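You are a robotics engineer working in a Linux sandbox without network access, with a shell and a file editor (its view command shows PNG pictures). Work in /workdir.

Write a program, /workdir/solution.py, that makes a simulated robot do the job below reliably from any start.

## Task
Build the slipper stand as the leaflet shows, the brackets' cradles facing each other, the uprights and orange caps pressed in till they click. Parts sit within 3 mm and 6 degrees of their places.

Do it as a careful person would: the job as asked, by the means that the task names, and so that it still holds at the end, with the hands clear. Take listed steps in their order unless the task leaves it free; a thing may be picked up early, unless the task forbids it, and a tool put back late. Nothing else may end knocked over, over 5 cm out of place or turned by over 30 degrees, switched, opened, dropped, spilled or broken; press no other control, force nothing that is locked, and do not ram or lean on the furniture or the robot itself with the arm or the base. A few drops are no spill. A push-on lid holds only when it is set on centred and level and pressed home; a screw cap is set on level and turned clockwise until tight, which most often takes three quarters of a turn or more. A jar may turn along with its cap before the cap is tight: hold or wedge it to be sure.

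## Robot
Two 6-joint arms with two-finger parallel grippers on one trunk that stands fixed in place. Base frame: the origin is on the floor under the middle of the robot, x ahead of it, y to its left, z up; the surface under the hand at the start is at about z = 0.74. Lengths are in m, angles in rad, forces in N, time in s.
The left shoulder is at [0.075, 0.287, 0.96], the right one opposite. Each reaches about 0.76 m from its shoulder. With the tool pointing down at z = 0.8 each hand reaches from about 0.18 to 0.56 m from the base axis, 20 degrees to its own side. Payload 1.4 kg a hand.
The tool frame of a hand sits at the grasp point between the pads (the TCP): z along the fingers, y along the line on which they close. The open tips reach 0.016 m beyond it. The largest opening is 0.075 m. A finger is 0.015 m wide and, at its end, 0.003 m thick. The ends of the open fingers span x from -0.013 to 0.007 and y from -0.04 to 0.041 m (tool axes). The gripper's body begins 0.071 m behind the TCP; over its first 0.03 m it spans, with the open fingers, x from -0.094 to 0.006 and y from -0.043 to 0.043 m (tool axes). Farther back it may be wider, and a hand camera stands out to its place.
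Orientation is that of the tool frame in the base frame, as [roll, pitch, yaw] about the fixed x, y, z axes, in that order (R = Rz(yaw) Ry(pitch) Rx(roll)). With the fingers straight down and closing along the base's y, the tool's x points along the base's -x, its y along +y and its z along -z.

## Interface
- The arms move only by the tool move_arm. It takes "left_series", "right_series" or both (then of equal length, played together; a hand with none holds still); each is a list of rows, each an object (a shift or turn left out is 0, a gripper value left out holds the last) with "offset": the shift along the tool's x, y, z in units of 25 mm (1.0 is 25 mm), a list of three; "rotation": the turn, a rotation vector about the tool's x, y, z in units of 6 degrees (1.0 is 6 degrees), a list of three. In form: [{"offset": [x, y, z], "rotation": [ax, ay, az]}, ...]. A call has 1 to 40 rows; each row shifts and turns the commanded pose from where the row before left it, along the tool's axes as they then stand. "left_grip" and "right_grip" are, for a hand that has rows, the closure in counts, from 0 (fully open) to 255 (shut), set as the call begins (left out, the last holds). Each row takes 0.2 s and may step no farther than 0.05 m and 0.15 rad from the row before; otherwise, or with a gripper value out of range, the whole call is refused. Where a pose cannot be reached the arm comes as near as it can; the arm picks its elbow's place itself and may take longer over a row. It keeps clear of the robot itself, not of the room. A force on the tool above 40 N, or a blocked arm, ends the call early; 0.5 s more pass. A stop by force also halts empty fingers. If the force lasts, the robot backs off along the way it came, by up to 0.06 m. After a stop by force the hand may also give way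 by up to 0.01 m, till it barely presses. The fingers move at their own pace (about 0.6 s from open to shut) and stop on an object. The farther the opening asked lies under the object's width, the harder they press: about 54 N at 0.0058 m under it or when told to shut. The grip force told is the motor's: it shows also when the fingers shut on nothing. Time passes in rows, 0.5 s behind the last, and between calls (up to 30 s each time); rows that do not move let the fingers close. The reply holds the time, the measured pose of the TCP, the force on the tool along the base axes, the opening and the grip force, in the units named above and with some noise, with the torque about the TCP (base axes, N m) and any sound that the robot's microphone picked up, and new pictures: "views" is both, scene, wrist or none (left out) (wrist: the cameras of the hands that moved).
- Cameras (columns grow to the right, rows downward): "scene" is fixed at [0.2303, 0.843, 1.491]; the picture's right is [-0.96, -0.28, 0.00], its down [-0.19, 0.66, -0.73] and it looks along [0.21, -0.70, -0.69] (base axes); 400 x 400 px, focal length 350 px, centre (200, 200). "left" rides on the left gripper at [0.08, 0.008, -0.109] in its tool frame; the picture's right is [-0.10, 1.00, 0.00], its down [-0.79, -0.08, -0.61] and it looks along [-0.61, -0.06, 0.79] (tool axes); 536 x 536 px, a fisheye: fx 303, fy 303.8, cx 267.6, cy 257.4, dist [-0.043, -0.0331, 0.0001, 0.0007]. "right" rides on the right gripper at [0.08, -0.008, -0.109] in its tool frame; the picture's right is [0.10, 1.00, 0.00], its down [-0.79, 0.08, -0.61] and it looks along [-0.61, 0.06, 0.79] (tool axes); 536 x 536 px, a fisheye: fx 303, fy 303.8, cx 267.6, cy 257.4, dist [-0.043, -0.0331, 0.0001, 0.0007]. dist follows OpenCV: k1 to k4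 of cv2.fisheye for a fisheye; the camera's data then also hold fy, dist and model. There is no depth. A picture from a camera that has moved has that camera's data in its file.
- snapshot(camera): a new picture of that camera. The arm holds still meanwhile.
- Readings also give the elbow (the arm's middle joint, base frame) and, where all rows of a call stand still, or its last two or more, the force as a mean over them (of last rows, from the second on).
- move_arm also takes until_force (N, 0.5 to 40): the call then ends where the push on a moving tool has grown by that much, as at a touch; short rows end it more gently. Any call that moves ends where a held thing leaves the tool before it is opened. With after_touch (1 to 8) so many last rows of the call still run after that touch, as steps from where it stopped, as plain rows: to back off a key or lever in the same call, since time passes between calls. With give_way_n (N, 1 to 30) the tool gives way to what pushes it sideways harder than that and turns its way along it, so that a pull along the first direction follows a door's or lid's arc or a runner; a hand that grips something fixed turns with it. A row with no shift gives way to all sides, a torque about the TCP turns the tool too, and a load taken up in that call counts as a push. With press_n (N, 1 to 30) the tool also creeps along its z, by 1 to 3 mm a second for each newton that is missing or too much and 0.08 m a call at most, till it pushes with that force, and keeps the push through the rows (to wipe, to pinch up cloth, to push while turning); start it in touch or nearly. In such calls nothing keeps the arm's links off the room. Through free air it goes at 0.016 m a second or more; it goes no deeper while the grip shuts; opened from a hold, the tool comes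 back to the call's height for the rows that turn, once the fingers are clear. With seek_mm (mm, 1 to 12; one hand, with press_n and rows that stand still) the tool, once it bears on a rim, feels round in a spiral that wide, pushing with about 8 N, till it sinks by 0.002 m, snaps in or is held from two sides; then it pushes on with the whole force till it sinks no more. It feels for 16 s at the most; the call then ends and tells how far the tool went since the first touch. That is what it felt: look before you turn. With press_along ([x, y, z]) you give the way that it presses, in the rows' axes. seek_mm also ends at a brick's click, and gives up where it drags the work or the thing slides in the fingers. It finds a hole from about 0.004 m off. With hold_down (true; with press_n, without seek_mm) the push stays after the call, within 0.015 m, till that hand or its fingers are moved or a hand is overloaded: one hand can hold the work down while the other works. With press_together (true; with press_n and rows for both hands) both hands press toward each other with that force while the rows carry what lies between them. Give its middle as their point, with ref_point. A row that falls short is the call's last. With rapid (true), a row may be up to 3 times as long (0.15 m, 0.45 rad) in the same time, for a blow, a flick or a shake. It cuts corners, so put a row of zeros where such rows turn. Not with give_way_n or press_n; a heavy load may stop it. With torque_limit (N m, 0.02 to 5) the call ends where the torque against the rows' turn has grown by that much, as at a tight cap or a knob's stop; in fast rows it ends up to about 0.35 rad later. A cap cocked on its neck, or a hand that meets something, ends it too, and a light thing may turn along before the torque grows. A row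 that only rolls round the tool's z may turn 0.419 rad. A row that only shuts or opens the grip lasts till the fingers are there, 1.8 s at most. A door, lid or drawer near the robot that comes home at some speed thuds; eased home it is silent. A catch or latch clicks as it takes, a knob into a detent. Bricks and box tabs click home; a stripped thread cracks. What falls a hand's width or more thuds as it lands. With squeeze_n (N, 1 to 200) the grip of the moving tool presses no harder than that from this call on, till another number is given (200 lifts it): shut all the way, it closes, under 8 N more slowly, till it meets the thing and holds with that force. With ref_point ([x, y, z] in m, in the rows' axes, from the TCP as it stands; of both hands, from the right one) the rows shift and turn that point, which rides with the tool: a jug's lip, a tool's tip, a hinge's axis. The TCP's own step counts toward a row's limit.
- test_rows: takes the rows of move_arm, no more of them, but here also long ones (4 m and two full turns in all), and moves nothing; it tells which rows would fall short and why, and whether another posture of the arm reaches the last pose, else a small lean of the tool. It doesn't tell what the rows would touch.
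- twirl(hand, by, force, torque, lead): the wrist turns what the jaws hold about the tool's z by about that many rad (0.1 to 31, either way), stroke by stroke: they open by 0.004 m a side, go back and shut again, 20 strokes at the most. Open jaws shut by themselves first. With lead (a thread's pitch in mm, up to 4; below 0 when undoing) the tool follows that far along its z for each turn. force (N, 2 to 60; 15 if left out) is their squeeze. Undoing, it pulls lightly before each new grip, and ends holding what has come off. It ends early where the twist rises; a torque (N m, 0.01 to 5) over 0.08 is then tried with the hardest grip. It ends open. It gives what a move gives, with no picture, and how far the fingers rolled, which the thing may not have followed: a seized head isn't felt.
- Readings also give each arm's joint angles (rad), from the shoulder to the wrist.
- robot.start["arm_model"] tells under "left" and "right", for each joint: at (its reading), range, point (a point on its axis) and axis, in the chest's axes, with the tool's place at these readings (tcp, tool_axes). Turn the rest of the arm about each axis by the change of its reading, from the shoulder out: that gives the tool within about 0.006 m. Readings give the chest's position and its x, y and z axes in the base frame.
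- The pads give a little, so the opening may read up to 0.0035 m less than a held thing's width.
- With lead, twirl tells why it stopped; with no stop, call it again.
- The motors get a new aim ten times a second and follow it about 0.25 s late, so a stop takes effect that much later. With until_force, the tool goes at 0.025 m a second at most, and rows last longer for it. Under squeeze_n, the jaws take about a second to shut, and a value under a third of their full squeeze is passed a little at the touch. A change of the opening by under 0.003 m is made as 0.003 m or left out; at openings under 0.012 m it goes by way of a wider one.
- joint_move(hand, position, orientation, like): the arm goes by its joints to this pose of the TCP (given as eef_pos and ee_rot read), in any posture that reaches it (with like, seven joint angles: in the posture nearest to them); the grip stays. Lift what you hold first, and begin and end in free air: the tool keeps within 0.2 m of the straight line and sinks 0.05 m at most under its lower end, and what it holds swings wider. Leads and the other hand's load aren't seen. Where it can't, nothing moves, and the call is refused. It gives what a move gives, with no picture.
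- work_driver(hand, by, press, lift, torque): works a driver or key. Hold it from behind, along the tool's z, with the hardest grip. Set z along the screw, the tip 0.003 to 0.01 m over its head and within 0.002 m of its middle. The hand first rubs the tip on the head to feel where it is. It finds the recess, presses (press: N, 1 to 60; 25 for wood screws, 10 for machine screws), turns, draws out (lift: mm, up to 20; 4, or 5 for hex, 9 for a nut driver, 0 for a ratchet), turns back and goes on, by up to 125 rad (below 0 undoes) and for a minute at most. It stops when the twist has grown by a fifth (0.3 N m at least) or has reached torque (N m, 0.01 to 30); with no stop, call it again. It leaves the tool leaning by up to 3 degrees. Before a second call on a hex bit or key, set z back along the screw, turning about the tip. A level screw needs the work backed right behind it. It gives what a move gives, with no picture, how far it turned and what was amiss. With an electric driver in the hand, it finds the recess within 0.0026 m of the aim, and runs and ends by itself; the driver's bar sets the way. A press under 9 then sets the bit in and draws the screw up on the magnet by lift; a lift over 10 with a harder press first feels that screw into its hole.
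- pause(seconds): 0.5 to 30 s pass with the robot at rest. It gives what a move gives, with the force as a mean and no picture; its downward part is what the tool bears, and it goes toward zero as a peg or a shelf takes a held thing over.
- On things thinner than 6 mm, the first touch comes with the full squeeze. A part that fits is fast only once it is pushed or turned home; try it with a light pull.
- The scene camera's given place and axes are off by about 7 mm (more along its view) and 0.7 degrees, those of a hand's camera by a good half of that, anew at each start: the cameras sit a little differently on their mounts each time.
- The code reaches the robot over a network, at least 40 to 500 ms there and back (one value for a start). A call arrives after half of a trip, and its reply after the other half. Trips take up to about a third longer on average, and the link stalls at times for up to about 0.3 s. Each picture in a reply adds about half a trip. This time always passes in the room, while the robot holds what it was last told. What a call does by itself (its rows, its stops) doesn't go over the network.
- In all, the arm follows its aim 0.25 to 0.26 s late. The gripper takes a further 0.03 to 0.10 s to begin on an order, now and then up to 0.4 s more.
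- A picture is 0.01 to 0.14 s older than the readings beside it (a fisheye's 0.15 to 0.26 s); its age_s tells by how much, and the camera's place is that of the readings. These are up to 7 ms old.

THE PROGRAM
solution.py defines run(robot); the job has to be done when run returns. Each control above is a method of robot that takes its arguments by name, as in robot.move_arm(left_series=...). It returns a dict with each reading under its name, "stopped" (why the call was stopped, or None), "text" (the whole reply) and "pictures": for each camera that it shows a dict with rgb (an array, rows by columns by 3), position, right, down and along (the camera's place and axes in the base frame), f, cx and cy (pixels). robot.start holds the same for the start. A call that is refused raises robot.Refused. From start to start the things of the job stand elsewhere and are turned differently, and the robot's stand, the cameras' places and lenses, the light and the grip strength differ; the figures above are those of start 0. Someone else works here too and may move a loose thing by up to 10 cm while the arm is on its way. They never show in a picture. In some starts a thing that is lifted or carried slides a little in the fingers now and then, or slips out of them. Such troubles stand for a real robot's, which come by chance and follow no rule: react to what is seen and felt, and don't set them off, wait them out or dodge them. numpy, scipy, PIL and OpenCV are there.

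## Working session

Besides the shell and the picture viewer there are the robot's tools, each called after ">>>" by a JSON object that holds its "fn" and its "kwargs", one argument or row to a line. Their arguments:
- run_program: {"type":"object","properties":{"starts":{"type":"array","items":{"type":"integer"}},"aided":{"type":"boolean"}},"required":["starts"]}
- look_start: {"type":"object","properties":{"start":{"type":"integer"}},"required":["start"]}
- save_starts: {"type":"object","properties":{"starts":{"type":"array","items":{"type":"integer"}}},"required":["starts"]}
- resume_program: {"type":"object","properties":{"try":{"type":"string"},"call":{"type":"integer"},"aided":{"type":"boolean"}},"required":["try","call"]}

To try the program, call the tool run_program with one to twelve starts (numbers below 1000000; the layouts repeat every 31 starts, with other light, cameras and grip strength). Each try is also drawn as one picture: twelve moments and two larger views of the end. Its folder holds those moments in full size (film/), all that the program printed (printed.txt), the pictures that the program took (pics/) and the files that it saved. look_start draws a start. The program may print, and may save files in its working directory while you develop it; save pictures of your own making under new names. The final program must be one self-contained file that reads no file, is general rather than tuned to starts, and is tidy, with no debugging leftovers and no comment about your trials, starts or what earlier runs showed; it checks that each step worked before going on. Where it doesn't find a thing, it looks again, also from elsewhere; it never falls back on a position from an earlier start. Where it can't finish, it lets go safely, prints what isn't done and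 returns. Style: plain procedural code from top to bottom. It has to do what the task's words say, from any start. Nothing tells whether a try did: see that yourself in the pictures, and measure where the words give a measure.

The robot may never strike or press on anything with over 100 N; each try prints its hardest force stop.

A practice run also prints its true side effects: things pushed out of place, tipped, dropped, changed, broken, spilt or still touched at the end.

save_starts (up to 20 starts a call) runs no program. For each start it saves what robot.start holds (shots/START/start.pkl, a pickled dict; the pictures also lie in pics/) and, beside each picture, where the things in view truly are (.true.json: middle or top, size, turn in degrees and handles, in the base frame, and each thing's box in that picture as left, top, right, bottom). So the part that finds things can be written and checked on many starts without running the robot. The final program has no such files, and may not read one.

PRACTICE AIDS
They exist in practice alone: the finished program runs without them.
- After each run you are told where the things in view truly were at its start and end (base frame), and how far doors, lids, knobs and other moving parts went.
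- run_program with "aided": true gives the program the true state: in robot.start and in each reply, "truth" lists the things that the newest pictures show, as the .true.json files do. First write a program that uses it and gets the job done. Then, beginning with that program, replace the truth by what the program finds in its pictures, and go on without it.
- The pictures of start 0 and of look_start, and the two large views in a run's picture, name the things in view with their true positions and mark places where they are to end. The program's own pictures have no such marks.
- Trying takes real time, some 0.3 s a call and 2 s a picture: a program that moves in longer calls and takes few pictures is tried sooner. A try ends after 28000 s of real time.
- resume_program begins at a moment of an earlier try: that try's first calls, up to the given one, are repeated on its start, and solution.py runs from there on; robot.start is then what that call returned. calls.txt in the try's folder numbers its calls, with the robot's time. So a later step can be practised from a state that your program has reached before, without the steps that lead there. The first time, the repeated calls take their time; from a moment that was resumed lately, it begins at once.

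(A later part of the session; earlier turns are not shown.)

View /workdir/v/a.png

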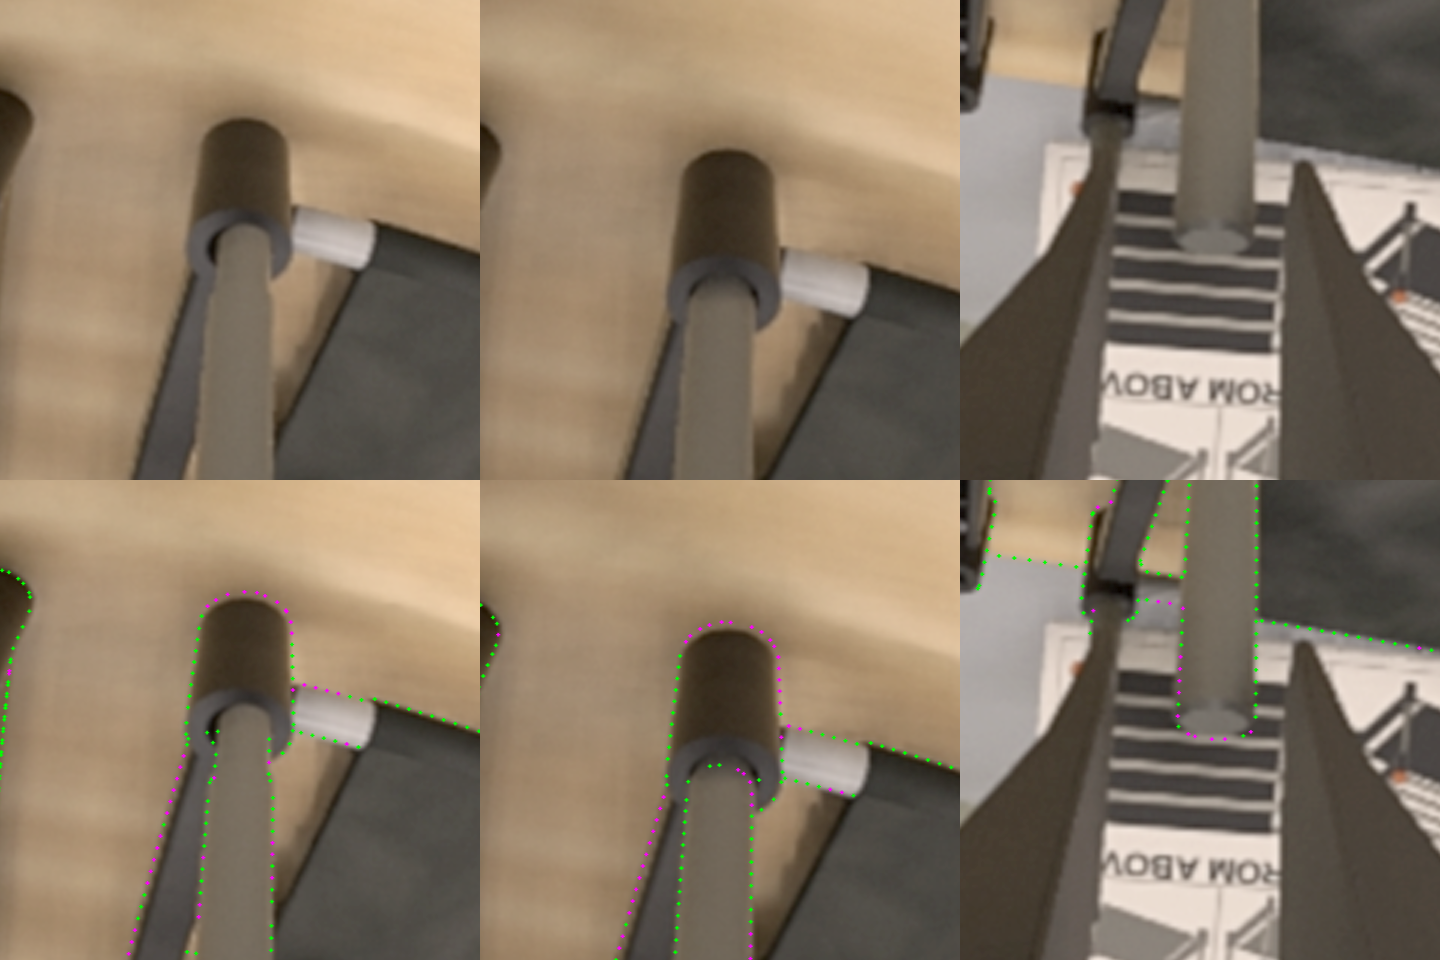

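```bash
cd /workdir && ls && wc -l src/*.py dev/*.py && cat src/1_base.py src/2_shapes.py
```

```text
__pycache__
build
dev
layouts.txt
pics
runs
shots
solution.py
src
src_v1
start0
v
    61 src/1_base.py
   115 src/2_shapes.py
   200 src/3_sight.py
   228 src/4_arm.py
   190 src/5_look.py
   307 src/6_plan.py
   170 src/7_search.py
   244 src/8_handle.py
     5 dev/_state.py
    67 dev/ba.py
    87 dev/ba2.py
    17 dev/bench.py
    55 dev/dbg.py
    14 dev/e1.py
    10 dev/e2.py
    46 dev/e3.py
     4 dev/ed.py
    42 dev/explore_lib.py
    67 dev/fit.py
    18 dev/fuse.py
    36 dev/kin.py
    18 dev/lg.py
    71 dev/log.py
    42 dev/model.py
    19 dev/mont.py
    20 dev/nud.py
    31 dev/nud2.py
    11 dev/nud3.py
    20 dev/play.py
    26 dev/play2.py
    31 dev/play3.py
    12 dev/pushes.py
    46 dev/rv.py
    16 dev/see.py
    26 dev/slides.py
    55 dev/smoke.py
     9 dev/st.py
    18 dev/t1.py
    31 dev/t2.py
    19 dev/t3.py
    27 dev/t4.py
    29 dev/t5.py
    23 dev/t5b.py
    14 dev/t6.py
    11 dev/t7.py
    24 dev/t8.py
    19 dev/t9.py
     9 dev/u1.py
     9 dev/u2.py
    17 dev/u3.py
    12 dev/u4.py
    19 dev/u5.py
    22 dev/util.py
   108 dev/vis.py
     8 dev/w1.py
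    21 dev/w2.py
    20 dev/w3.py
    10 dev/w4.py
     9 dev/w5.py
    24 dev/w6.py
    17 dev/w7.py
    12 dev/w8.py
    21 dev/world.py
   107 dev/x1.py
   122 dev/x2.py
    22 dev/x3.py
     9 dev/y1.py
    11 dev/zoom.py
  3260 total
"""Builds the slipper stand in the leaflet's order: uprights, brackets, rods, caps.

Places are given in the frame of the work board: the origin is the middle of its top, x points away
from the robot and z up. Poses are 4 x 4 matrices. Each hand fits the outlines of the known shapes to
its pictures, which tells it where it truly is and where the parts are.
"""
import cv2
import numpy as np
from numpy.linalg import inv, norm
from scipy.linalg import block_diag
from scipy.spatial import ConvexHull
from scipy.spatial.transform import Rotation

DEG = np.pi / 180
X, Y, Z = np.eye(3)
ARMS = {}
PARTS = []
RANDOM = np.random.default_rng(0)


# ---------------------------------------------------------------- poses

def pose(place=(0, 0, 0), turn=(0, 0, 0)):
    """Poses from places and rotation vectors."""
    place, turn = np.broadcast_arrays(np.asarray(place, float), np.asarray(turn, float))
    T = np.zeros(place.shape[:-1] + (4, 4))
    T[..., :3, :3] = Rotation.from_rotvec(turn.reshape(-1, 3).copy()).as_matrix().reshape(place.shape + (3,))
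    T[..., :3, 3] = place
    T[..., 3, 3] = 1
    return T


def spin(axis, angle):
    return pose(turn=np.multiply.outer(angle, axis))


def twist(six):
    return pose(six[..., :3], six[..., 3:])


def untwist(T):
    turn = Rotation.from_matrix(T[..., :3, :3].reshape(-1, 3, 3)).as_rotvec()
    return np.concatenate([T[..., :3, 3], turn.reshape(T.shape[:-2] + (3,))], -1)


def carry(T, points):
    return np.asarray(points) @ np.swapaxes(T[..., :3, :3], -1, -2) + T[..., None, :3, 3]


def unit(v):
    return v / (norm(v, axis=-1, keepdims=True) + 1e-12)


def first(row):
    return row[0]


def grid(*ranges):
    return np.stack(np.meshgrid(*ranges, indexing='ij'), -1).reshape(-1, len(ranges))


# ---------------------------------------------------------------- shapes

UNKNOWN, DARK, WOOD, TABLE, METAL, ORANGE, PEG, HAND, CLOTH, HOLE = range(10)
BLACK = (DARK, HAND, CLOTH)
STAND_X, HALF_DEPTH, HALF_WIDTH = 0.03, 0.095, 0.15
SOCKET_TOP, CLOTH_TOP, TABLE_TOP = 0.0465, 0.0363, -0.012
CRADLES = np.array([0.063, 0.021, -0.021, -0.063])
HOLDERS = grid([0.035, 0.115], [-0.345, -0.405])
CUPS = grid([-0.125], [-0.225, -0.285, -0.345, -0.405])
FORKS = 0.221 + 0.055 * np.arange(4)


def solid(corners, stuff, outlined=True):
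    """A convex body: its corners, its face planes and its edges with the two faces that meet there."""
    corners = np.asarray(corners, float)
    hull = ConvexHull(corners)
    planes, face = np.unique(np.round(hull.equations, 6) + 0.0, axis=0, return_inverse=True)
    face = face.ravel()
    edges = [(tri[k - 1], tri[k - 2], face[i], face[beside[k]])
             for i, (tri, beside) in enumerate(zip(hull.simplices, hull.neighbors))
             for k in range(3) if face[i] < face[beside[k]]]
    middle = (corners.min(0) + corners.max(0)) / 2
    return dict(corners=corners, planes=planes, edges=np.array(edges), middle=middle,
                radius=norm(corners - middle, axis=1).max(), stuff=stuff, outlined=outlined)


def box(xs, ys, zs, stuff, outlined=True):
    return solid(grid(xs, ys, zs), stuff, outlined)


def lathe(profile, stuff, at=np.eye(4), sides=16):
    """A body of revolution about z, from (radius, z) pairs."""
    angle = np.arange(sides) * 2 * np.pi / sides
    ring = np.c_[np.cos(angle), np.sin(angle), 0 * angle] * (1 + (np.pi / sides) ** 2 / 6)
    return solid(carry(at, np.vstack([r * ring + z * Z for r, z in profile])), stuff)


def cylinder(radius, z0, z1, stuff, at=np.eye(4)):
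    return lathe([(radius, z0), (radius, z1)], stuff, at)


def hollow(radius, bore, z0, z1, stuff, x, y):
    """An upright sleeve with the mouth of its bore on top."""
    at = pose((x, y, 0))
    return [cylinder(radius, z0, z1, stuff, at), cylinder(bore, z1 - 0.002, z1 + 0.00002, HOLE, at)]


def board_shape():
    """The table, and the board with the parts' holders."""
    shape = [box((-0.1695, 0.1695), (-0.44, 0.44), (TABLE_TOP, 0), WOOD),
             box((-0.21, 0.25), (-0.58, 0.54), (-0.04, TABLE_TOP), TABLE, False)]
    for x, y in HOLDERS:
        shape += hollow(0.0116, 0.0062, 0, 0.0195, PEG, x, y)
    for x, y in CUPS:
        shape += hollow(0.0086, 0.0057, 0, 0.011, PEG, x, y)
    return shape + [box((x - 0.004, x + 0.004), (y + d - 0.002, y + d + 0.002), (0, 0.018), PEG, False)
                    for x, y, d in grid((-0.1, 0.1), FORKS, (-0.0085, 0.0085))]


def bottom_shape():
    """The origin lies in the middle, on the board."""
    shape = [box((-HALF_DEPTH, HALF_DEPTH), (-0.12, 0.12), (0.034, CLOTH_TOP), CLOTH, False)]
    for side in (-1, 1):
        along, y = pose((side * HALF_DEPTH, 0, 0.0325), X * np.pi / 2), side * HALF_WIDTH
        shape += [cylinder(0.0059, -0.139, 0.139, METAL, along), cylinder(0.007, -0.12, 0.12, CLOTH, along),
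                  box((-0.085, 0.085), (y - 0.0076, y + 0.0076), (0.022, 0.039), DARK)]
        for end in (-1, 1):
            shape += hollow(0.0117, 0.0071, 0, SOCKET_TOP, DARK, end * HALF_DEPTH, y)
    return shape


def bracket_shape():
    """Long along x, the cradles open toward -y, the origin in the middle of the underside."""
    shape = [box((-0.085, 0.085), (0.0045, 0.0088), (0.004, 0.031), DARK),
             box((-0.084, 0.084), (-0.0126, 0.0088), (0.004, 0.0157), DARK)]
    shape += [box((x + side * 0.0067, x + side * 0.0104), (-0.0128, 0.0088), (0.0157, 0.031), DARK)
              for x, side in grid(CRADLES, (-1, 1))]
    for end in (-1, 1):
        shape += hollow(0.0117, 0.007, 0, 0.0405, DARK, end * HALF_DEPTH, 0)
    return shape


# A finger's cross-sections: z, x from and to, inner and outer face.
FINGER = np.array([(0.0143, -0.0057, 0.0065, 0, 0.0027), (-0.012, -0.0285, 0.0064, 0.0007, 0.0075),
                   (-0.0507, -0.059, 0.0072, 0.0029, 0.0227), (-0.064, -0.067, 0.0072, 0.0029, 0.0229)])


def finger_shape(side):
    rings = [[(x1, side * inner, z), (x1, side * outer, z), (x0, side * inner, z), (x0, side * min(outer, 0.006), z)]
             for z, x0, x1, inner, outer in FINGER]
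    return [solid(rings[0] + rings[1], HAND), solid(rings[1] + rings[2] + rings[3], HAND)]


BOARD = board_shape()
FINGERS = {side: finger_shape(side) for side in (-1, 1)}
PALM = [box((-0.094, 0.012), (-0.062, 0.062), (-0.3, -0.06), HAND, False)]
SHAPES = {'bottom': bottom_shape(),
          'tube': [cylinder(0.0065, -0.052, 0.075, METAL), cylinder(0.0056, -0.075, -0.051, METAL)],
          'rod': [cylinder(0.0059, -0.153, 0.153, METAL)],
          'bracket': bracket_shape(),
          'cap': [lathe([(0.0117, -0.0047), (0.0117, 0.0057), (0.008, 0.008)], ORANGE, sides=20),
                  cylinder(0.005, -0.0155, -0.004, ORANGE)]}
# The point of a part that goes into its seat first, how deep it goes, and the ways in which the part can rest.
TIPS = {'tube': -0.075 * Z, 'bracket': 0 * Z, 'rod': -0.153 * Z, 'cap': -0.0155 * Z}
ENDS = {'tube': np.outer((-0.075, 0.02), Z), 'bracket': np.outer((-HALF_DEPTH, HALF_DEPTH), X),
        'rod': np.outer((-0.153, 0.153), Z), 'cap': np.outer((-0.0155, 0.008), Z)}
HALF_LENGTHS = {'tube': 0.075, 'bracket': 0.107, 'rod': 0.153, 'cap': 0.008}
DEPTHS = {'tube': 0.0205, 'bracket': 0.0202, 'rod': 0.0153, 'cap': 0.0108}
BRACKET_Z = SOCKET_TOP - DEPTHS['tube'] + 0.15 - DEPTHS['bracket']
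RESTS = {kind: [pose(height * Z, axis * angle * DEG) for height, angle in rests] for kind, axis, rests in (
    ('tube', Y, [(0.0065, 90), (0.075, 0)]), ('rod', Y, [(0.006, 90)]),
    ('bracket', X, [(0, 0), (0.0117, -90), (0.0126, 90), (0.0405, 180)]),
    ('cap', Y, [(0.0155, 0), (0.0117, 90), (0.008, 180), (0.0126, 55)]))}
```

```bash
cd /workdir && cat src/3_sight.py src/4_arm.py
```

```text
# ---------------------------------------------------------------- sight

def new_view(picture):
    axes = np.c_[picture['right'], picture['down'], picture['along']]
    return dict(rgb=picture['rgb'].astype(np.float32), dist=picture.get('dist'),
                focal=np.array([picture['f'], picture.get('fy', picture['f'])]),
                centre=np.array([picture['cx'], picture['cy']]), hand=[],
                camera=pose(picture['position'], Rotation.from_matrix(axes).as_rotvec()))


def bulge(view, angle):
    return 1 + np.polyval(np.r_[view['dist'][::-1], 0], np.minimum(angle, 1.25) ** 2)


def project(view, points):
    """Pixels of points in the camera's frame."""
    if view['dist'] is None:
        return view['centre'] + view['focal'] * points[..., :2] / np.maximum(points[..., 2:], 1e-3)
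    off = norm(points[..., :2], axis=-1, keepdims=True) + 1e-12
    angle = np.arctan2(off, points[..., 2:])
    return view['centre'] + view['focal'] * points[..., :2] * angle * bulge(view, angle) / off


def rays(view, pixels):
    flat = (pixels - view['centre']) / view['focal']
    angle = seen = norm(flat, axis=-1, keepdims=True)
    for _ in range(6):
        angle = seen / bulge(view, angle)
    return np.concatenate([np.sin(angle) * unit(flat), np.cos(angle)], -1)


def in_picture(view, pixels, margin=5):
    inside = ((pixels > margin) & (pixels < np.array(view['rgb'].shape[1::-1]) - 1 - margin)).all(-1)
    return inside & (norm(pixels - view['centre'], axis=-1) < 0.955 * view['focal'][0] - margin)


def sample(image, pixels):
    flat = pixels.reshape(-1, 2).astype(np.float32)
    padded = np.vstack([flat, np.zeros((4096 - len(flat) % 4096, 2), np.float32)]).reshape(-1, 4096, 2)
    values = cv2.remap(image, padded, None, cv2.INTER_LINEAR, borderMode=cv2.BORDER_REPLICATE)
    return values.reshape((-1,) + image.shape[2:])[:len(flat)].reshape(pixels.shape[:-1] + image.shape[2:])


def cast(bodies, eye, ways):
    """How far rays from the eye get, and the stuff and the number of the body that they meet."""
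    depth, stuff, which = np.full(len(ways), 9.0), np.zeros(len(ways), int), np.full(len(ways), -1)
    for k, (shape, T) in enumerate(bodies):
        origin, local = (eye - T[:3, 3]) @ T[:3, :3], ways @ T[:3, :3]
        for s in shape:
            to = s['middle'] - origin
            gap = to @ to - s['radius'] ** 2
            near = np.flatnonzero(local @ to > (np.sqrt(gap) if gap > 0 else -9))
            height = s['planes'][:, :3] @ origin + s['planes'][:, 3]
            front = height > 0
            if len(near) and front.any():
                closing = -local[near] @ s['planes'][:, :3].T
                enter = (height[front] / np.maximum(closing[:, front], 1e-9)).max(1)
                leave = (height[~front] / np.minimum(closing[:, ~front], -1e-9)).min(1, initial=9)
                hit = (enter < leave) & (enter < depth[near])
                depth[near[hit]], stuff[near[hit]], which[near[hit]] = enter[hit], s['stuff'], k
    return depth, stuff, which


def outline(shape, T, eye, spacing):
    """Rows of place, outward direction and stuff, spaced by an angle along the outlines as the eye sees them."""
    origin, rows = (eye - T[:3, 3]) @ T[:3, :3], [np.zeros((0, 7))]
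    for s in shape:
        front = s['planes'][:, :3] @ origin + s['planes'][:, 3] > 0
        edges = s['edges'][front[s['edges'][:, 2]] != front[s['edges'][:, 3]]]
        if not s['outlined'] or not len(edges):
            continue
        a, b = s['corners'][edges[:, 0]] - origin, s['corners'][edges[:, 1]] - origin
        span = np.r_[0, np.cumsum(norm(unit(a) - unit(b), axis=1))]
        along = np.interp(np.arange(spacing / 2, span[-1], spacing), span, np.arange(len(span)))
        e, share = along.astype(int), along[:, None] % 1
        share = share * norm(a[e], axis=1)[:, None] / (
            share * norm(a[e], axis=1)[:, None] + (1 - share) * norm(b[e], axis=1)[:, None])
        out = unit(np.cross(a, b))
        out *= np.sign(out @ (origin - s['middle']))[:, None]
        rows.append(np.c_[carry(T, origin + a[e] + share * (b - a)[e]), out[e] @ T[:3, :3].T,
                          np.full(len(e), s['stuff'])])
    return np.vstack(rows)


def expected_edges(view, bodies, use):
    """The visible outline points of the bodies numbered in use at which the stuff changes."""
    eye, to_camera = view['camera'][:3, 3], inv(view['camera'])
    rows = [outline(*bodies[k], eye, 4 / view['focal'][0]) for k in use]
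    rows = np.c_[np.vstack(rows), np.repeat(use, [len(r) for r in rows])]
    rows = rows[in_picture(view, project(view, carry(to_camera, rows[:, :3])))]
    way = unit(rows[:, :3] - eye)
    probes = [unit(way + step / view['focal'][0] * rows[:, 3:6]) for step in (0.5, 3, -0.5, -2)]
    depth, stuff, which = (a.reshape(4, -1) for a in cast(bodies, eye, np.vstack(probes)))
    far = norm(rows[:, :3] - eye, axis=1)
    keep = ((depth[0] > far - 0.003) & (depth[2] > far - 0.012) & (which[2] == rows[:, 7]) & (stuff[2] == rows[:, 6])
            & (stuff[0] == stuff[1]) & (stuff[2] == stuff[3]) & (stuff[0] != stuff[2])
            & ~(np.isin(stuff[0], BLACK + (HOLE,)) & np.isin(stuff[2], BLACK)) & ((stuff[0] != HAND) | (stuff[2] == ORANGE)))
    points, out, way = rows[keep, :3], rows[keep, 3:6], way[keep]
    pixels = project(view, carry(to_camera, points))
    along, across = (project(view, carry(to_camera, points + 1e-5 * d)) - pixels for d in (np.cross(way, out), out))
    normal = unit(along[:, ::-1] * (1, -1))
    gain = (across * normal).sum(1)[:, None] / 1e-5
    return dict(points=points, pixels=pixels, normal=normal * np.sign(gain), slope=out * np.abs(gain),
                body=which[2, keep], inner=stuff[2, keep], outer=stuff[0, keep])


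def tones(rgb):
    """Log brightness, warmth (wood) and redness (the caps)."""
    total = rgb.sum(-1) + 40
    return np.log(total), (rgb[..., 0] - rgb[..., 2]) / total, (rgb[..., 0] - rgb[..., 1]) / total


def find_edges(view, edges, reach):
    """For each expected point the outward offset in pixels of an edge of the right kind, its weight, and
    how much brighter its outside is."""
    steps = np.arange(-reach - 3, reach + 3.01, 0.5)
    lines = edges['pixels'][:, None] + steps[:, None] * edges['normal'][:, None]
    beside = edges['normal'][:, None, ::-1] * (1, -1)
    colour = sum(sample(view['rgb'], lines + k * beside) for k in (-1, 0, 1)) / 3
    sides = edges['inner'][:, None], edges['outer'][:, None]
    orange, hole, dark, wood, metal = ([np.isin(s, kinds) for s in sides]
                                       for kinds in (ORANGE, HOLE, BLACK, (WOOD, PEG), METAL))
    total = colour.sum(2, keepdims=True) + 40
    signal = np.where((metal[0] & wood[1])[..., None], colour / total * total.mean(1, keepdims=True) * 2, colour)
    rise = norm(signal[:, 4:] + signal[:, 3:-1] - signal[:, 1:-3] - signal[:, :-4], axis=2)[:, 3:-3] / 3
    inside, outside, steps = tones(colour[:, :-10]), tones(colour[:, 10:]), steps[5:-5]
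    light, warm, red = (b - a for a, b in zip(inside, outside))
    kind = np.select(orange + hole + dark + [wood[0] & wood[1]] + wood,
                     [-red / 0.08, red / 0.08, light / 0.4, -light / 0.4, light / 0.6, -light / 0.6,
                      1.5 * np.abs(light), -warm / 0.06, warm / 0.06], np.abs(light) / 0.4)
    weight = np.clip(kind, 0, 1) * np.minimum(1, rise / (0.01 * np.exp(np.maximum(inside[0], outside[0])) + 2))
    peak = np.zeros(rise.shape, bool)
    peak[:, 1:-1] = (rise[:, 1:-1] >= rise[:, :-2]) & (rise[:, 1:-1] > rise[:, 2:])
    strongest = (rise * (weight > 0.3)).max(1, keepdims=True) + 1e-6
    score = weight * peak * np.sqrt(np.minimum(rise / strongest, 1)) * np.exp(-0.5 * (steps / reach) ** 2)
    row, k = np.arange(len(score)), np.clip(score.argmax(1), 1, len(steps) - 2)
    curve = np.minimum(rise[row, k - 1] - 2 * rise[row, k] + rise[row, k + 1], -1e-6)
    offset = steps[k] + 0.25 * np.clip((rise[row, k - 1] - rise[row, k + 1]) / curve, -1, 1)
    return offset, weight[row, k] * (score[row, k] > 0.25), np.tanh(light[row, k])


def shifted(pivot, six):
    return pivot @ twist(six) @ inv(pivot)


def fit(views, bodies, use, groups, reaches):
    """Moves groups of bodies till the outlines of the bodies in use lie on the pictures' edges.

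    A group is its members' numbers, a pivot and the covariance of a twist about that; later groups ride on
    earlier ones. Returns the twists, the first one's new covariance, and for each body how many outline
    points were expected and how many were found."""
    shift = np.zeros(6 * len(groups) + 1)
    prior = block_diag(*[inv(doubt) for _, _, doubt in groups], 4)
    for reach in reaches:
        moved, twists, rows = list(bodies), shift[:-1].reshape(-1, 6), []
        for (members, pivot, _), six in list(zip(groups, twists))[::-1]:
            moved = [(s, shifted(pivot, six) @ T if k in members else T) for k, (s, T) in enumerate(moved)]
        for view in views:
            edges = expected_edges(view, moved + view['hand'], use)
            rows.append((edges['points'], edges['slope'], edges['body'], *find_edges(view, edges, reach)))
        points, slopes, body, offset, weight, glare = (np.concatenate(column) for column in zip(*rows))
        columns = []
        for (members, pivot, _), six in zip(groups, twists):
            slope = slopes @ pivot[:3, :3] * np.isin(body, members)[:, None]
            columns += [slope, np.cross(carry(inv(pivot), points) - six[:3], slope)]
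        J = np.column_stack(columns + [glare])
        wanted = offset + J[:, :-1] @ shift[:-1]
        for width in reach / np.array([1, 2, 3, 4, 4]):
            w = 0.25 * weight / (1 + ((wanted - J @ shift) / max(width, 0.7)) ** 2) ** 2
            information = J.T @ (w[:, None] * J) + prior
            shift = np.linalg.solve(information, J.T @ (w * wanted))
    found = (np.abs(wanted - J @ shift) < 1) & (weight > 0)
    return (shift[:-1].reshape(-1, 6), inv(information)[:6, :6],
            np.bincount(body, minlength=len(bodies)), np.bincount(body, found, len(bodies)))


def spread(*sigmas):
    """A covariance from three or one sigmas for the place in mm, and three or one for the turn in degrees."""
    return np.diag(np.r_[np.broadcast_to(sigmas[0], 3) / 1000, np.broadcast_to(sigmas[1], 3) * DEG] ** 2)


def likeness(view, hidden):
    """Pictures of how dark and how wooden each pixel looks, weighted by, and with, a third that is 0 where hidden."""
    light, warm, _ = tones(view['rgb'])
    level = np.exp(light - np.percentile(light[~hidden], 80))
    dark, wood = np.clip((0.55 - level) / 0.25, 0, 1), np.clip(warm / 0.1, 0, 1) * np.clip((level - 0.3) / 0.25, 0, 1)
    return (np.dstack([dark, wood, np.ones_like(dark)]) * ~hidden[..., None]).astype(np.float32)


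def agreement(image, pixels, stuff):
    """For each set of pixels, the correlation of a likeness picture with the stuff expected there."""
    values = sample(image, pixels)
    weight = values[..., 2:] * ((pixels > 0) & (pixels < image.shape[0] - 1)).all(-1, keepdims=True)
    total = weight.sum(1, keepdims=True) + 1e-6
    seen = values[..., :2] / np.maximum(values[..., 2:], 1e-3)
    wanted = np.c_[np.isin(stuff, (DARK, CLOTH)), np.isin(stuff, (WOOD, PEG, ORANGE))]
    a, b = (v - (v * weight).sum(1, keepdims=True) / total for v in (seen, wanted))
    return ((a * b * weight).sum(1) / np.sqrt((a * a * weight).sum(1) * (b * b * weight).sum(1) + 25)).mean(1)


# ---------------------------------------------------------------- arms

JOINTS = [0, 1, 3, 4, 5, 6]
AXES = np.array([Z, Y, Y, Y, X, Z])
FRICTION = np.array([7, 24, 18, 22, 16, 11]) / 1000
STIFFNESS = np.array([80, 80, 80, 10, 10, 10])
BACKLASH = np.array([2, 3, 3, 4, 4, 4]) / 1000
FIRST_DOUBT = np.diag(np.r_[0.018, 0.018, 0.008, 0.01, 0.01, 0.025, 0.015, 0.012, 0.012, 0.045, 0.025, 0.04,
                            0.0025, 0.0025, 0.005, [0.006] * 3, BACKLASH] ** 2)
FULL_OPENING = 0.075


def read_pose(reply, hand):
    return pose(reply[hand + '_eef_pos'], Rotation.from_euler('xyz', reply[hand + '_ee_rot']).as_rotvec())


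def new_arm(robot, hand):
    """An arm's state. Its joint angles count from the posture in which it points straight up.

    errors holds how the truth differs from the readings: the base's pose, the joints' zeros, the
    camera's mount and the joints' backlash of the moment."""
    start, model = robot.start, robot.start['arm_model'][hand]
    chest = np.eye(4)
    chest[:3] = np.c_[np.transpose(start['chest axes']), start['chest position']]
    upright = np.array([0, 0, 0, 0, 0, np.pi / 2, 0])
    T, points, signs = chest, [], []
    for j, axis in zip(JOINTS, AXES):
        point, way = np.array(model['point'][j]), unit(np.array(model['axis'][j]))
        points.append(carry(T, [point])[0])
        signs.append(np.sign(T[:3, :3] @ way @ axis))
        T = T @ pose(point) @ spin(way, upright[j] - model['at'][j]) @ pose(-point)
    points[0][2] = points[1][2]
    points[4] = points[5] = np.array([points[3][0], points[3][1], points[4][2]])
    links = np.diff(np.vstack([[0, 0, 0], *points, carry(T, [model['tcp']])]), axis=0)
    links[1:, 1] = 0
    tool = read_pose(start, hand)
    arm = dict(robot=robot, hand=hand, links=links, board=np.eye(4), command=tool, held=None, parked=False,
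               limits=np.sort((np.array(model['range']) - upright[:, None])[JOINTS] * np.c_[signs], axis=1),
               mount=inv(tool) @ new_view(start['pictures'][hand])['camera'], errors=np.zeros(24),
               doubt=FIRST_DOUBT, located=False, lag=np.array([-FRICTION, FRICTION]), sense=np.zeros(6), grip=0,
               mount_checks=0, heard='')
    arm['q'] = arm['aim'] = joints(arm, tool)
    take_reply(arm, start)
    return arm


def frames(arm, q):
    """The frames of the six joints and the tool as the readings have them, in the base frame."""
    out = [np.eye(4)]
    for j, axis in enumerate(AXES):
        out.append(out[-1] @ pose(arm['links'][j], q[..., j, None] * axis))
    return out[1:] + [out[-1] @ pose(arm['links'][6])]


def joints(arm, T):
    """The inverse of frames."""
    links = arm['links']
    wrist = T[..., :3, 3] - T[..., :3, :3] @ links[6] - links[0]
    swing = np.arctan2(wrist[..., 1], wrist[..., 0])
    R = spin(Z, -swing) @ T
    pitch = np.arctan2(R[..., 0, 2], R[..., 2, 2]) % (2 * np.pi)
    out = norm(wrist[..., :2], axis=-1) - links[1, 0] - links[4, 2] * np.sin(pitch)
    up = wrist[..., 2] - links[4, 2] * np.cos(pitch)
    a, b = norm(links[2]), norm(links[3])
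    bend = np.arccos(np.clip((out ** 2 + up ** 2 - a * a - b * b) / (2 * a * b), -1, 1))
    shoulder = np.arctan2(out, up) - np.arctan2(b * np.sin(bend), a + b * np.cos(bend))
    elbow = bend - np.arctan2(links[3, 0], links[3, 2])
    return np.stack([swing, shoulder, elbow, pitch - shoulder - elbow, -np.arcsin(np.clip(R[..., 1, 2], -1, 1)),
                     np.arctan2(R[..., 1, 0], R[..., 1, 1])], -1)


def base_of(arm, errors=None):
    """The base frame's true pose on the board."""
    return twist((arm['errors'] if errors is None else errors)[..., :6]) @ inv(arm['board'])


def true_frames(arm, q, errors=None):
    errors = arm['errors'] if errors is None else errors
    return [base_of(arm, errors) @ T for T in frames(arm, q + errors[..., 6:12] + errors[..., 18:])]


def tool_of(arm, q=None):
    return true_frames(arm, arm['q'] if q is None else q)[6]


def joints_for(arm, T):
    """The readings at which the tool truly has this pose."""
    return joints(arm, inv(base_of(arm)) @ T) - arm['errors'][6:12] - arm['errors'][18:]


def camera_of(arm, q, errors=None):
    errors = arm['errors'] if errors is None else errors
    return true_frames(arm, q, errors)[6] @ arm['mount'] @ twist(errors[..., 12:18])


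def jacobian(arm, q, point):
    F = np.array(true_frames(arm, q)[:6])
    axes = np.einsum('jab,jb->ja', F[:, :3, :3], AXES)
    return np.c_[np.cross(axes, point - F[:, :3, 3]), axes].T


def learn(arm, measure, shift, before, after):
    """Takes a measured twist of a pose that depends on the arm's errors into these errors."""
    now = measure(arm['errors'])
    J = untwist(inv(now) @ measure(arm['errors'] + 1e-5 * np.eye(24))).T / 1e-5
    gain = arm['doubt'] @ J.T @ inv(before)
    for _ in range(3):
        arm['errors'] = arm['errors'] + gain @ untwist(inv(measure(arm['errors'])) @ now @ twist(shift))
    arm['doubt'] = arm['doubt'] - gain @ (before - after) @ gain.T


def doubt_of(arm, measure, doubt):
    J = untwist(inv(measure(arm['errors'])) @ measure(arm['errors'] + 1e-5 * np.eye(24))).T / 1e-5
    return J @ doubt @ J.T


def heard_in(reply):
    return ' '.join(line for line in reply['text'].splitlines() if 'heard' in line)


def take_reply(arm, reply):
    """Notes the readings. What was known of the backlash fades as the arm moves."""
    hand = arm['hand']
    q = joints(arm, read_pose(reply, hand))
    kept = np.r_[np.ones(18), np.full(6, np.exp(-norm(q - arm['q']) / 0.4))]
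    arm.update(q=q, errors=arm['errors'] * kept, width=reply[hand + '_grip_width'], stopped=reply['stopped'],
               doubt=arm['doubt'] * np.outer(kept, kept) + np.diag(np.pad(BACKLASH, (18, 0)) ** 2 * (1 - kept ** 2)),
               force=np.array(reply[hand + '_ft_force']), text=reply['text'], heard=arm['heard'] + heard_in(reply))


def resync(arm):
    """Makes the commanded pose a known one again after a call that ended early."""
    T = frames(arm, arm['q'])[6]
    if 'is now the measured one' not in arm['text']:
        take_reply(arm, arm['robot'].joint_move(hand=arm['hand'], position=T[:3, 3].tolist(),
                                                orientation=Rotation.from_matrix(T[:3, :3]).as_euler('xyz').tolist()))
    arm.update(command=T, aim=joints(arm, T))


def send(arm, aims, opening=None, **options):
    """Commands a series of joint angles, one or more rows each, and the fingers' opening."""
    hand, series = arm['hand'], [arm['aim']]
    for aim in aims:
        step = untwist(inv(frames(arm, series[-1])[6]) @ frames(arm, aim)[6])
        count = int(max(norm(step[:3]) / 0.045, norm(step[3:]) / 0.14)) + 1
        series += list(np.linspace(series[-1], aim, count + 1)[1:])
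    if opening is not None:
        arm['grip'] = int(round(255 * (1 - np.clip(opening / FULL_OPENING, 0, 1))))
    for k in range(1, len(series), 40):
        poses = frames(arm, np.array(series[k:k + 40]))[6]
        steps = untwist(inv(np.concatenate([[arm['command']], poses[:-1]])) @ poses)
        rows = [{'offset': (s[:3] / 0.025).tolist(), 'rotation': (s[3:] / (6 * DEG)).tolist()} for s in steps]
        take_reply(arm, arm['robot'].move_arm(**{hand + '_series': rows, hand + '_grip': arm['grip']}, **options))
        arm.update(command=poses[-1], aim=series[k + len(poses) - 1], parked=False)
        if arm['stopped'] or 'out of reach' in arm['text']:
            return False
    return True


def lag_of(arm, sense):
    """How far the command has to lead joints that move in this sense (-1 to 1)."""
    return arm['lag'].mean(0) + sense * (arm['lag'][1] - arm['lag'][0]) / 2


def follow(arm, path, opening=None):
    """Moves through joint angles, leading each joint by its friction, which it learns on the way."""
    aims, last, run = [], arm['q'], np.zeros(6)
    for q in path:
        arm['sense'] = np.clip(arm['sense'] + (q - last) / 0.003, -1, 1)
        run = np.where(run * (q - last) < 0, 0, run) + q - last
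        aims.append(q + lag_of(arm, arm['sense']))
        last = q
    if not send(arm, aims + aims[-1:], opening):
        resync(arm)
        return False
    lag = arm['aim'] - arm['q']
    for j in np.flatnonzero((np.abs(run) > 0.02) & (np.abs(lag) < 2 * FRICTION + 0.01)):
        arm['lag'][int(run[j] > 0), j] += 0.5 * (lag[j] - arm['lag'][int(run[j] > 0), j])
    return True


def eased(corners, counts):
    """Rows along a broken line in joint space that start and end gently; counts are the legs' lengths in rows."""
    marks = np.r_[0, np.cumsum(counts) + 1e-6 * np.arange(1, len(counts) + 1)]
    t = np.linspace(0, 1, int(np.ceil(1.3 * marks[-1])) + 2)[1:]
    t = (t - 0.6 * np.sin(2 * np.pi * t) / (2 * np.pi)) * marks[-1]
    return np.array([np.interp(t, marks, column) for column in np.transpose(corners)]).T


def glide(arm, goal, pace=0.012, opening=None):
    """Moves the tool in a straight line, by about pace a row."""
    now = tool_of(arm)
    step = untwist(inv(now) @ goal)
    count = max(norm(step[:3]) / pace, norm(step[3:]) / (4 * pace))
    return follow(arm, joints_for(arm, now @ twist(eased([np.zeros(6), step], [count]))), opening)


def miss_of(arm, goal, point):
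    """How far a point on the tool is from where it would be with the tool at the goal, and the turn that is missing."""
    now = tool_of(arm)
    return np.r_[(carry(goal, [point]) - carry(now, [point]))[0], untwist(goal @ inv(now))[3:]]


def nudge(arm, miss, point, slack):
    """One small correction. Joints that would have to turn back by very little are left alone."""
    J = jacobian(arm, arm['q'], carry(tool_of(arm), [point])[0]) / slack[:, None]
    effort = np.array([60., 60, 60, 40, 40, 40])
    for _ in range(2):
        step = np.linalg.solve(J.T @ J + np.diag(effort ** 2), J.T @ (miss / slack))
        effort[(step * arm['sense'] < 0) & (np.abs(step) < 0.3 * FRICTION)] *= 6
    step[np.abs(step) < 0.0007] = 0
    sense, lag = np.sign(step), arm['aim'] - arm['q']
    lead = np.where(sense * lag > 0.75 * sense * lag_of(arm, sense), lag, 0.85 * lag_of(arm, sense))
    arm['sense'] = np.where(sense == 0, arm['sense'], sense)
    return send(arm, [np.where(sense == 0, arm['aim'], arm['q'] + step + lead)])


def settle(arm, goal, point, slack, tries=6):
    """Corrects the tool's pose by the readings till it is within the slack (place of the point, turn)."""
    for _ in range(tries):
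        miss = miss_of(arm, goal, point)
        if (np.abs(miss) < slack).all():
            return True
        if not nudge(arm, miss, point, slack):
            resync(arm)
    return (np.abs(miss_of(arm, goal, point)) < 2 * slack).all()
```

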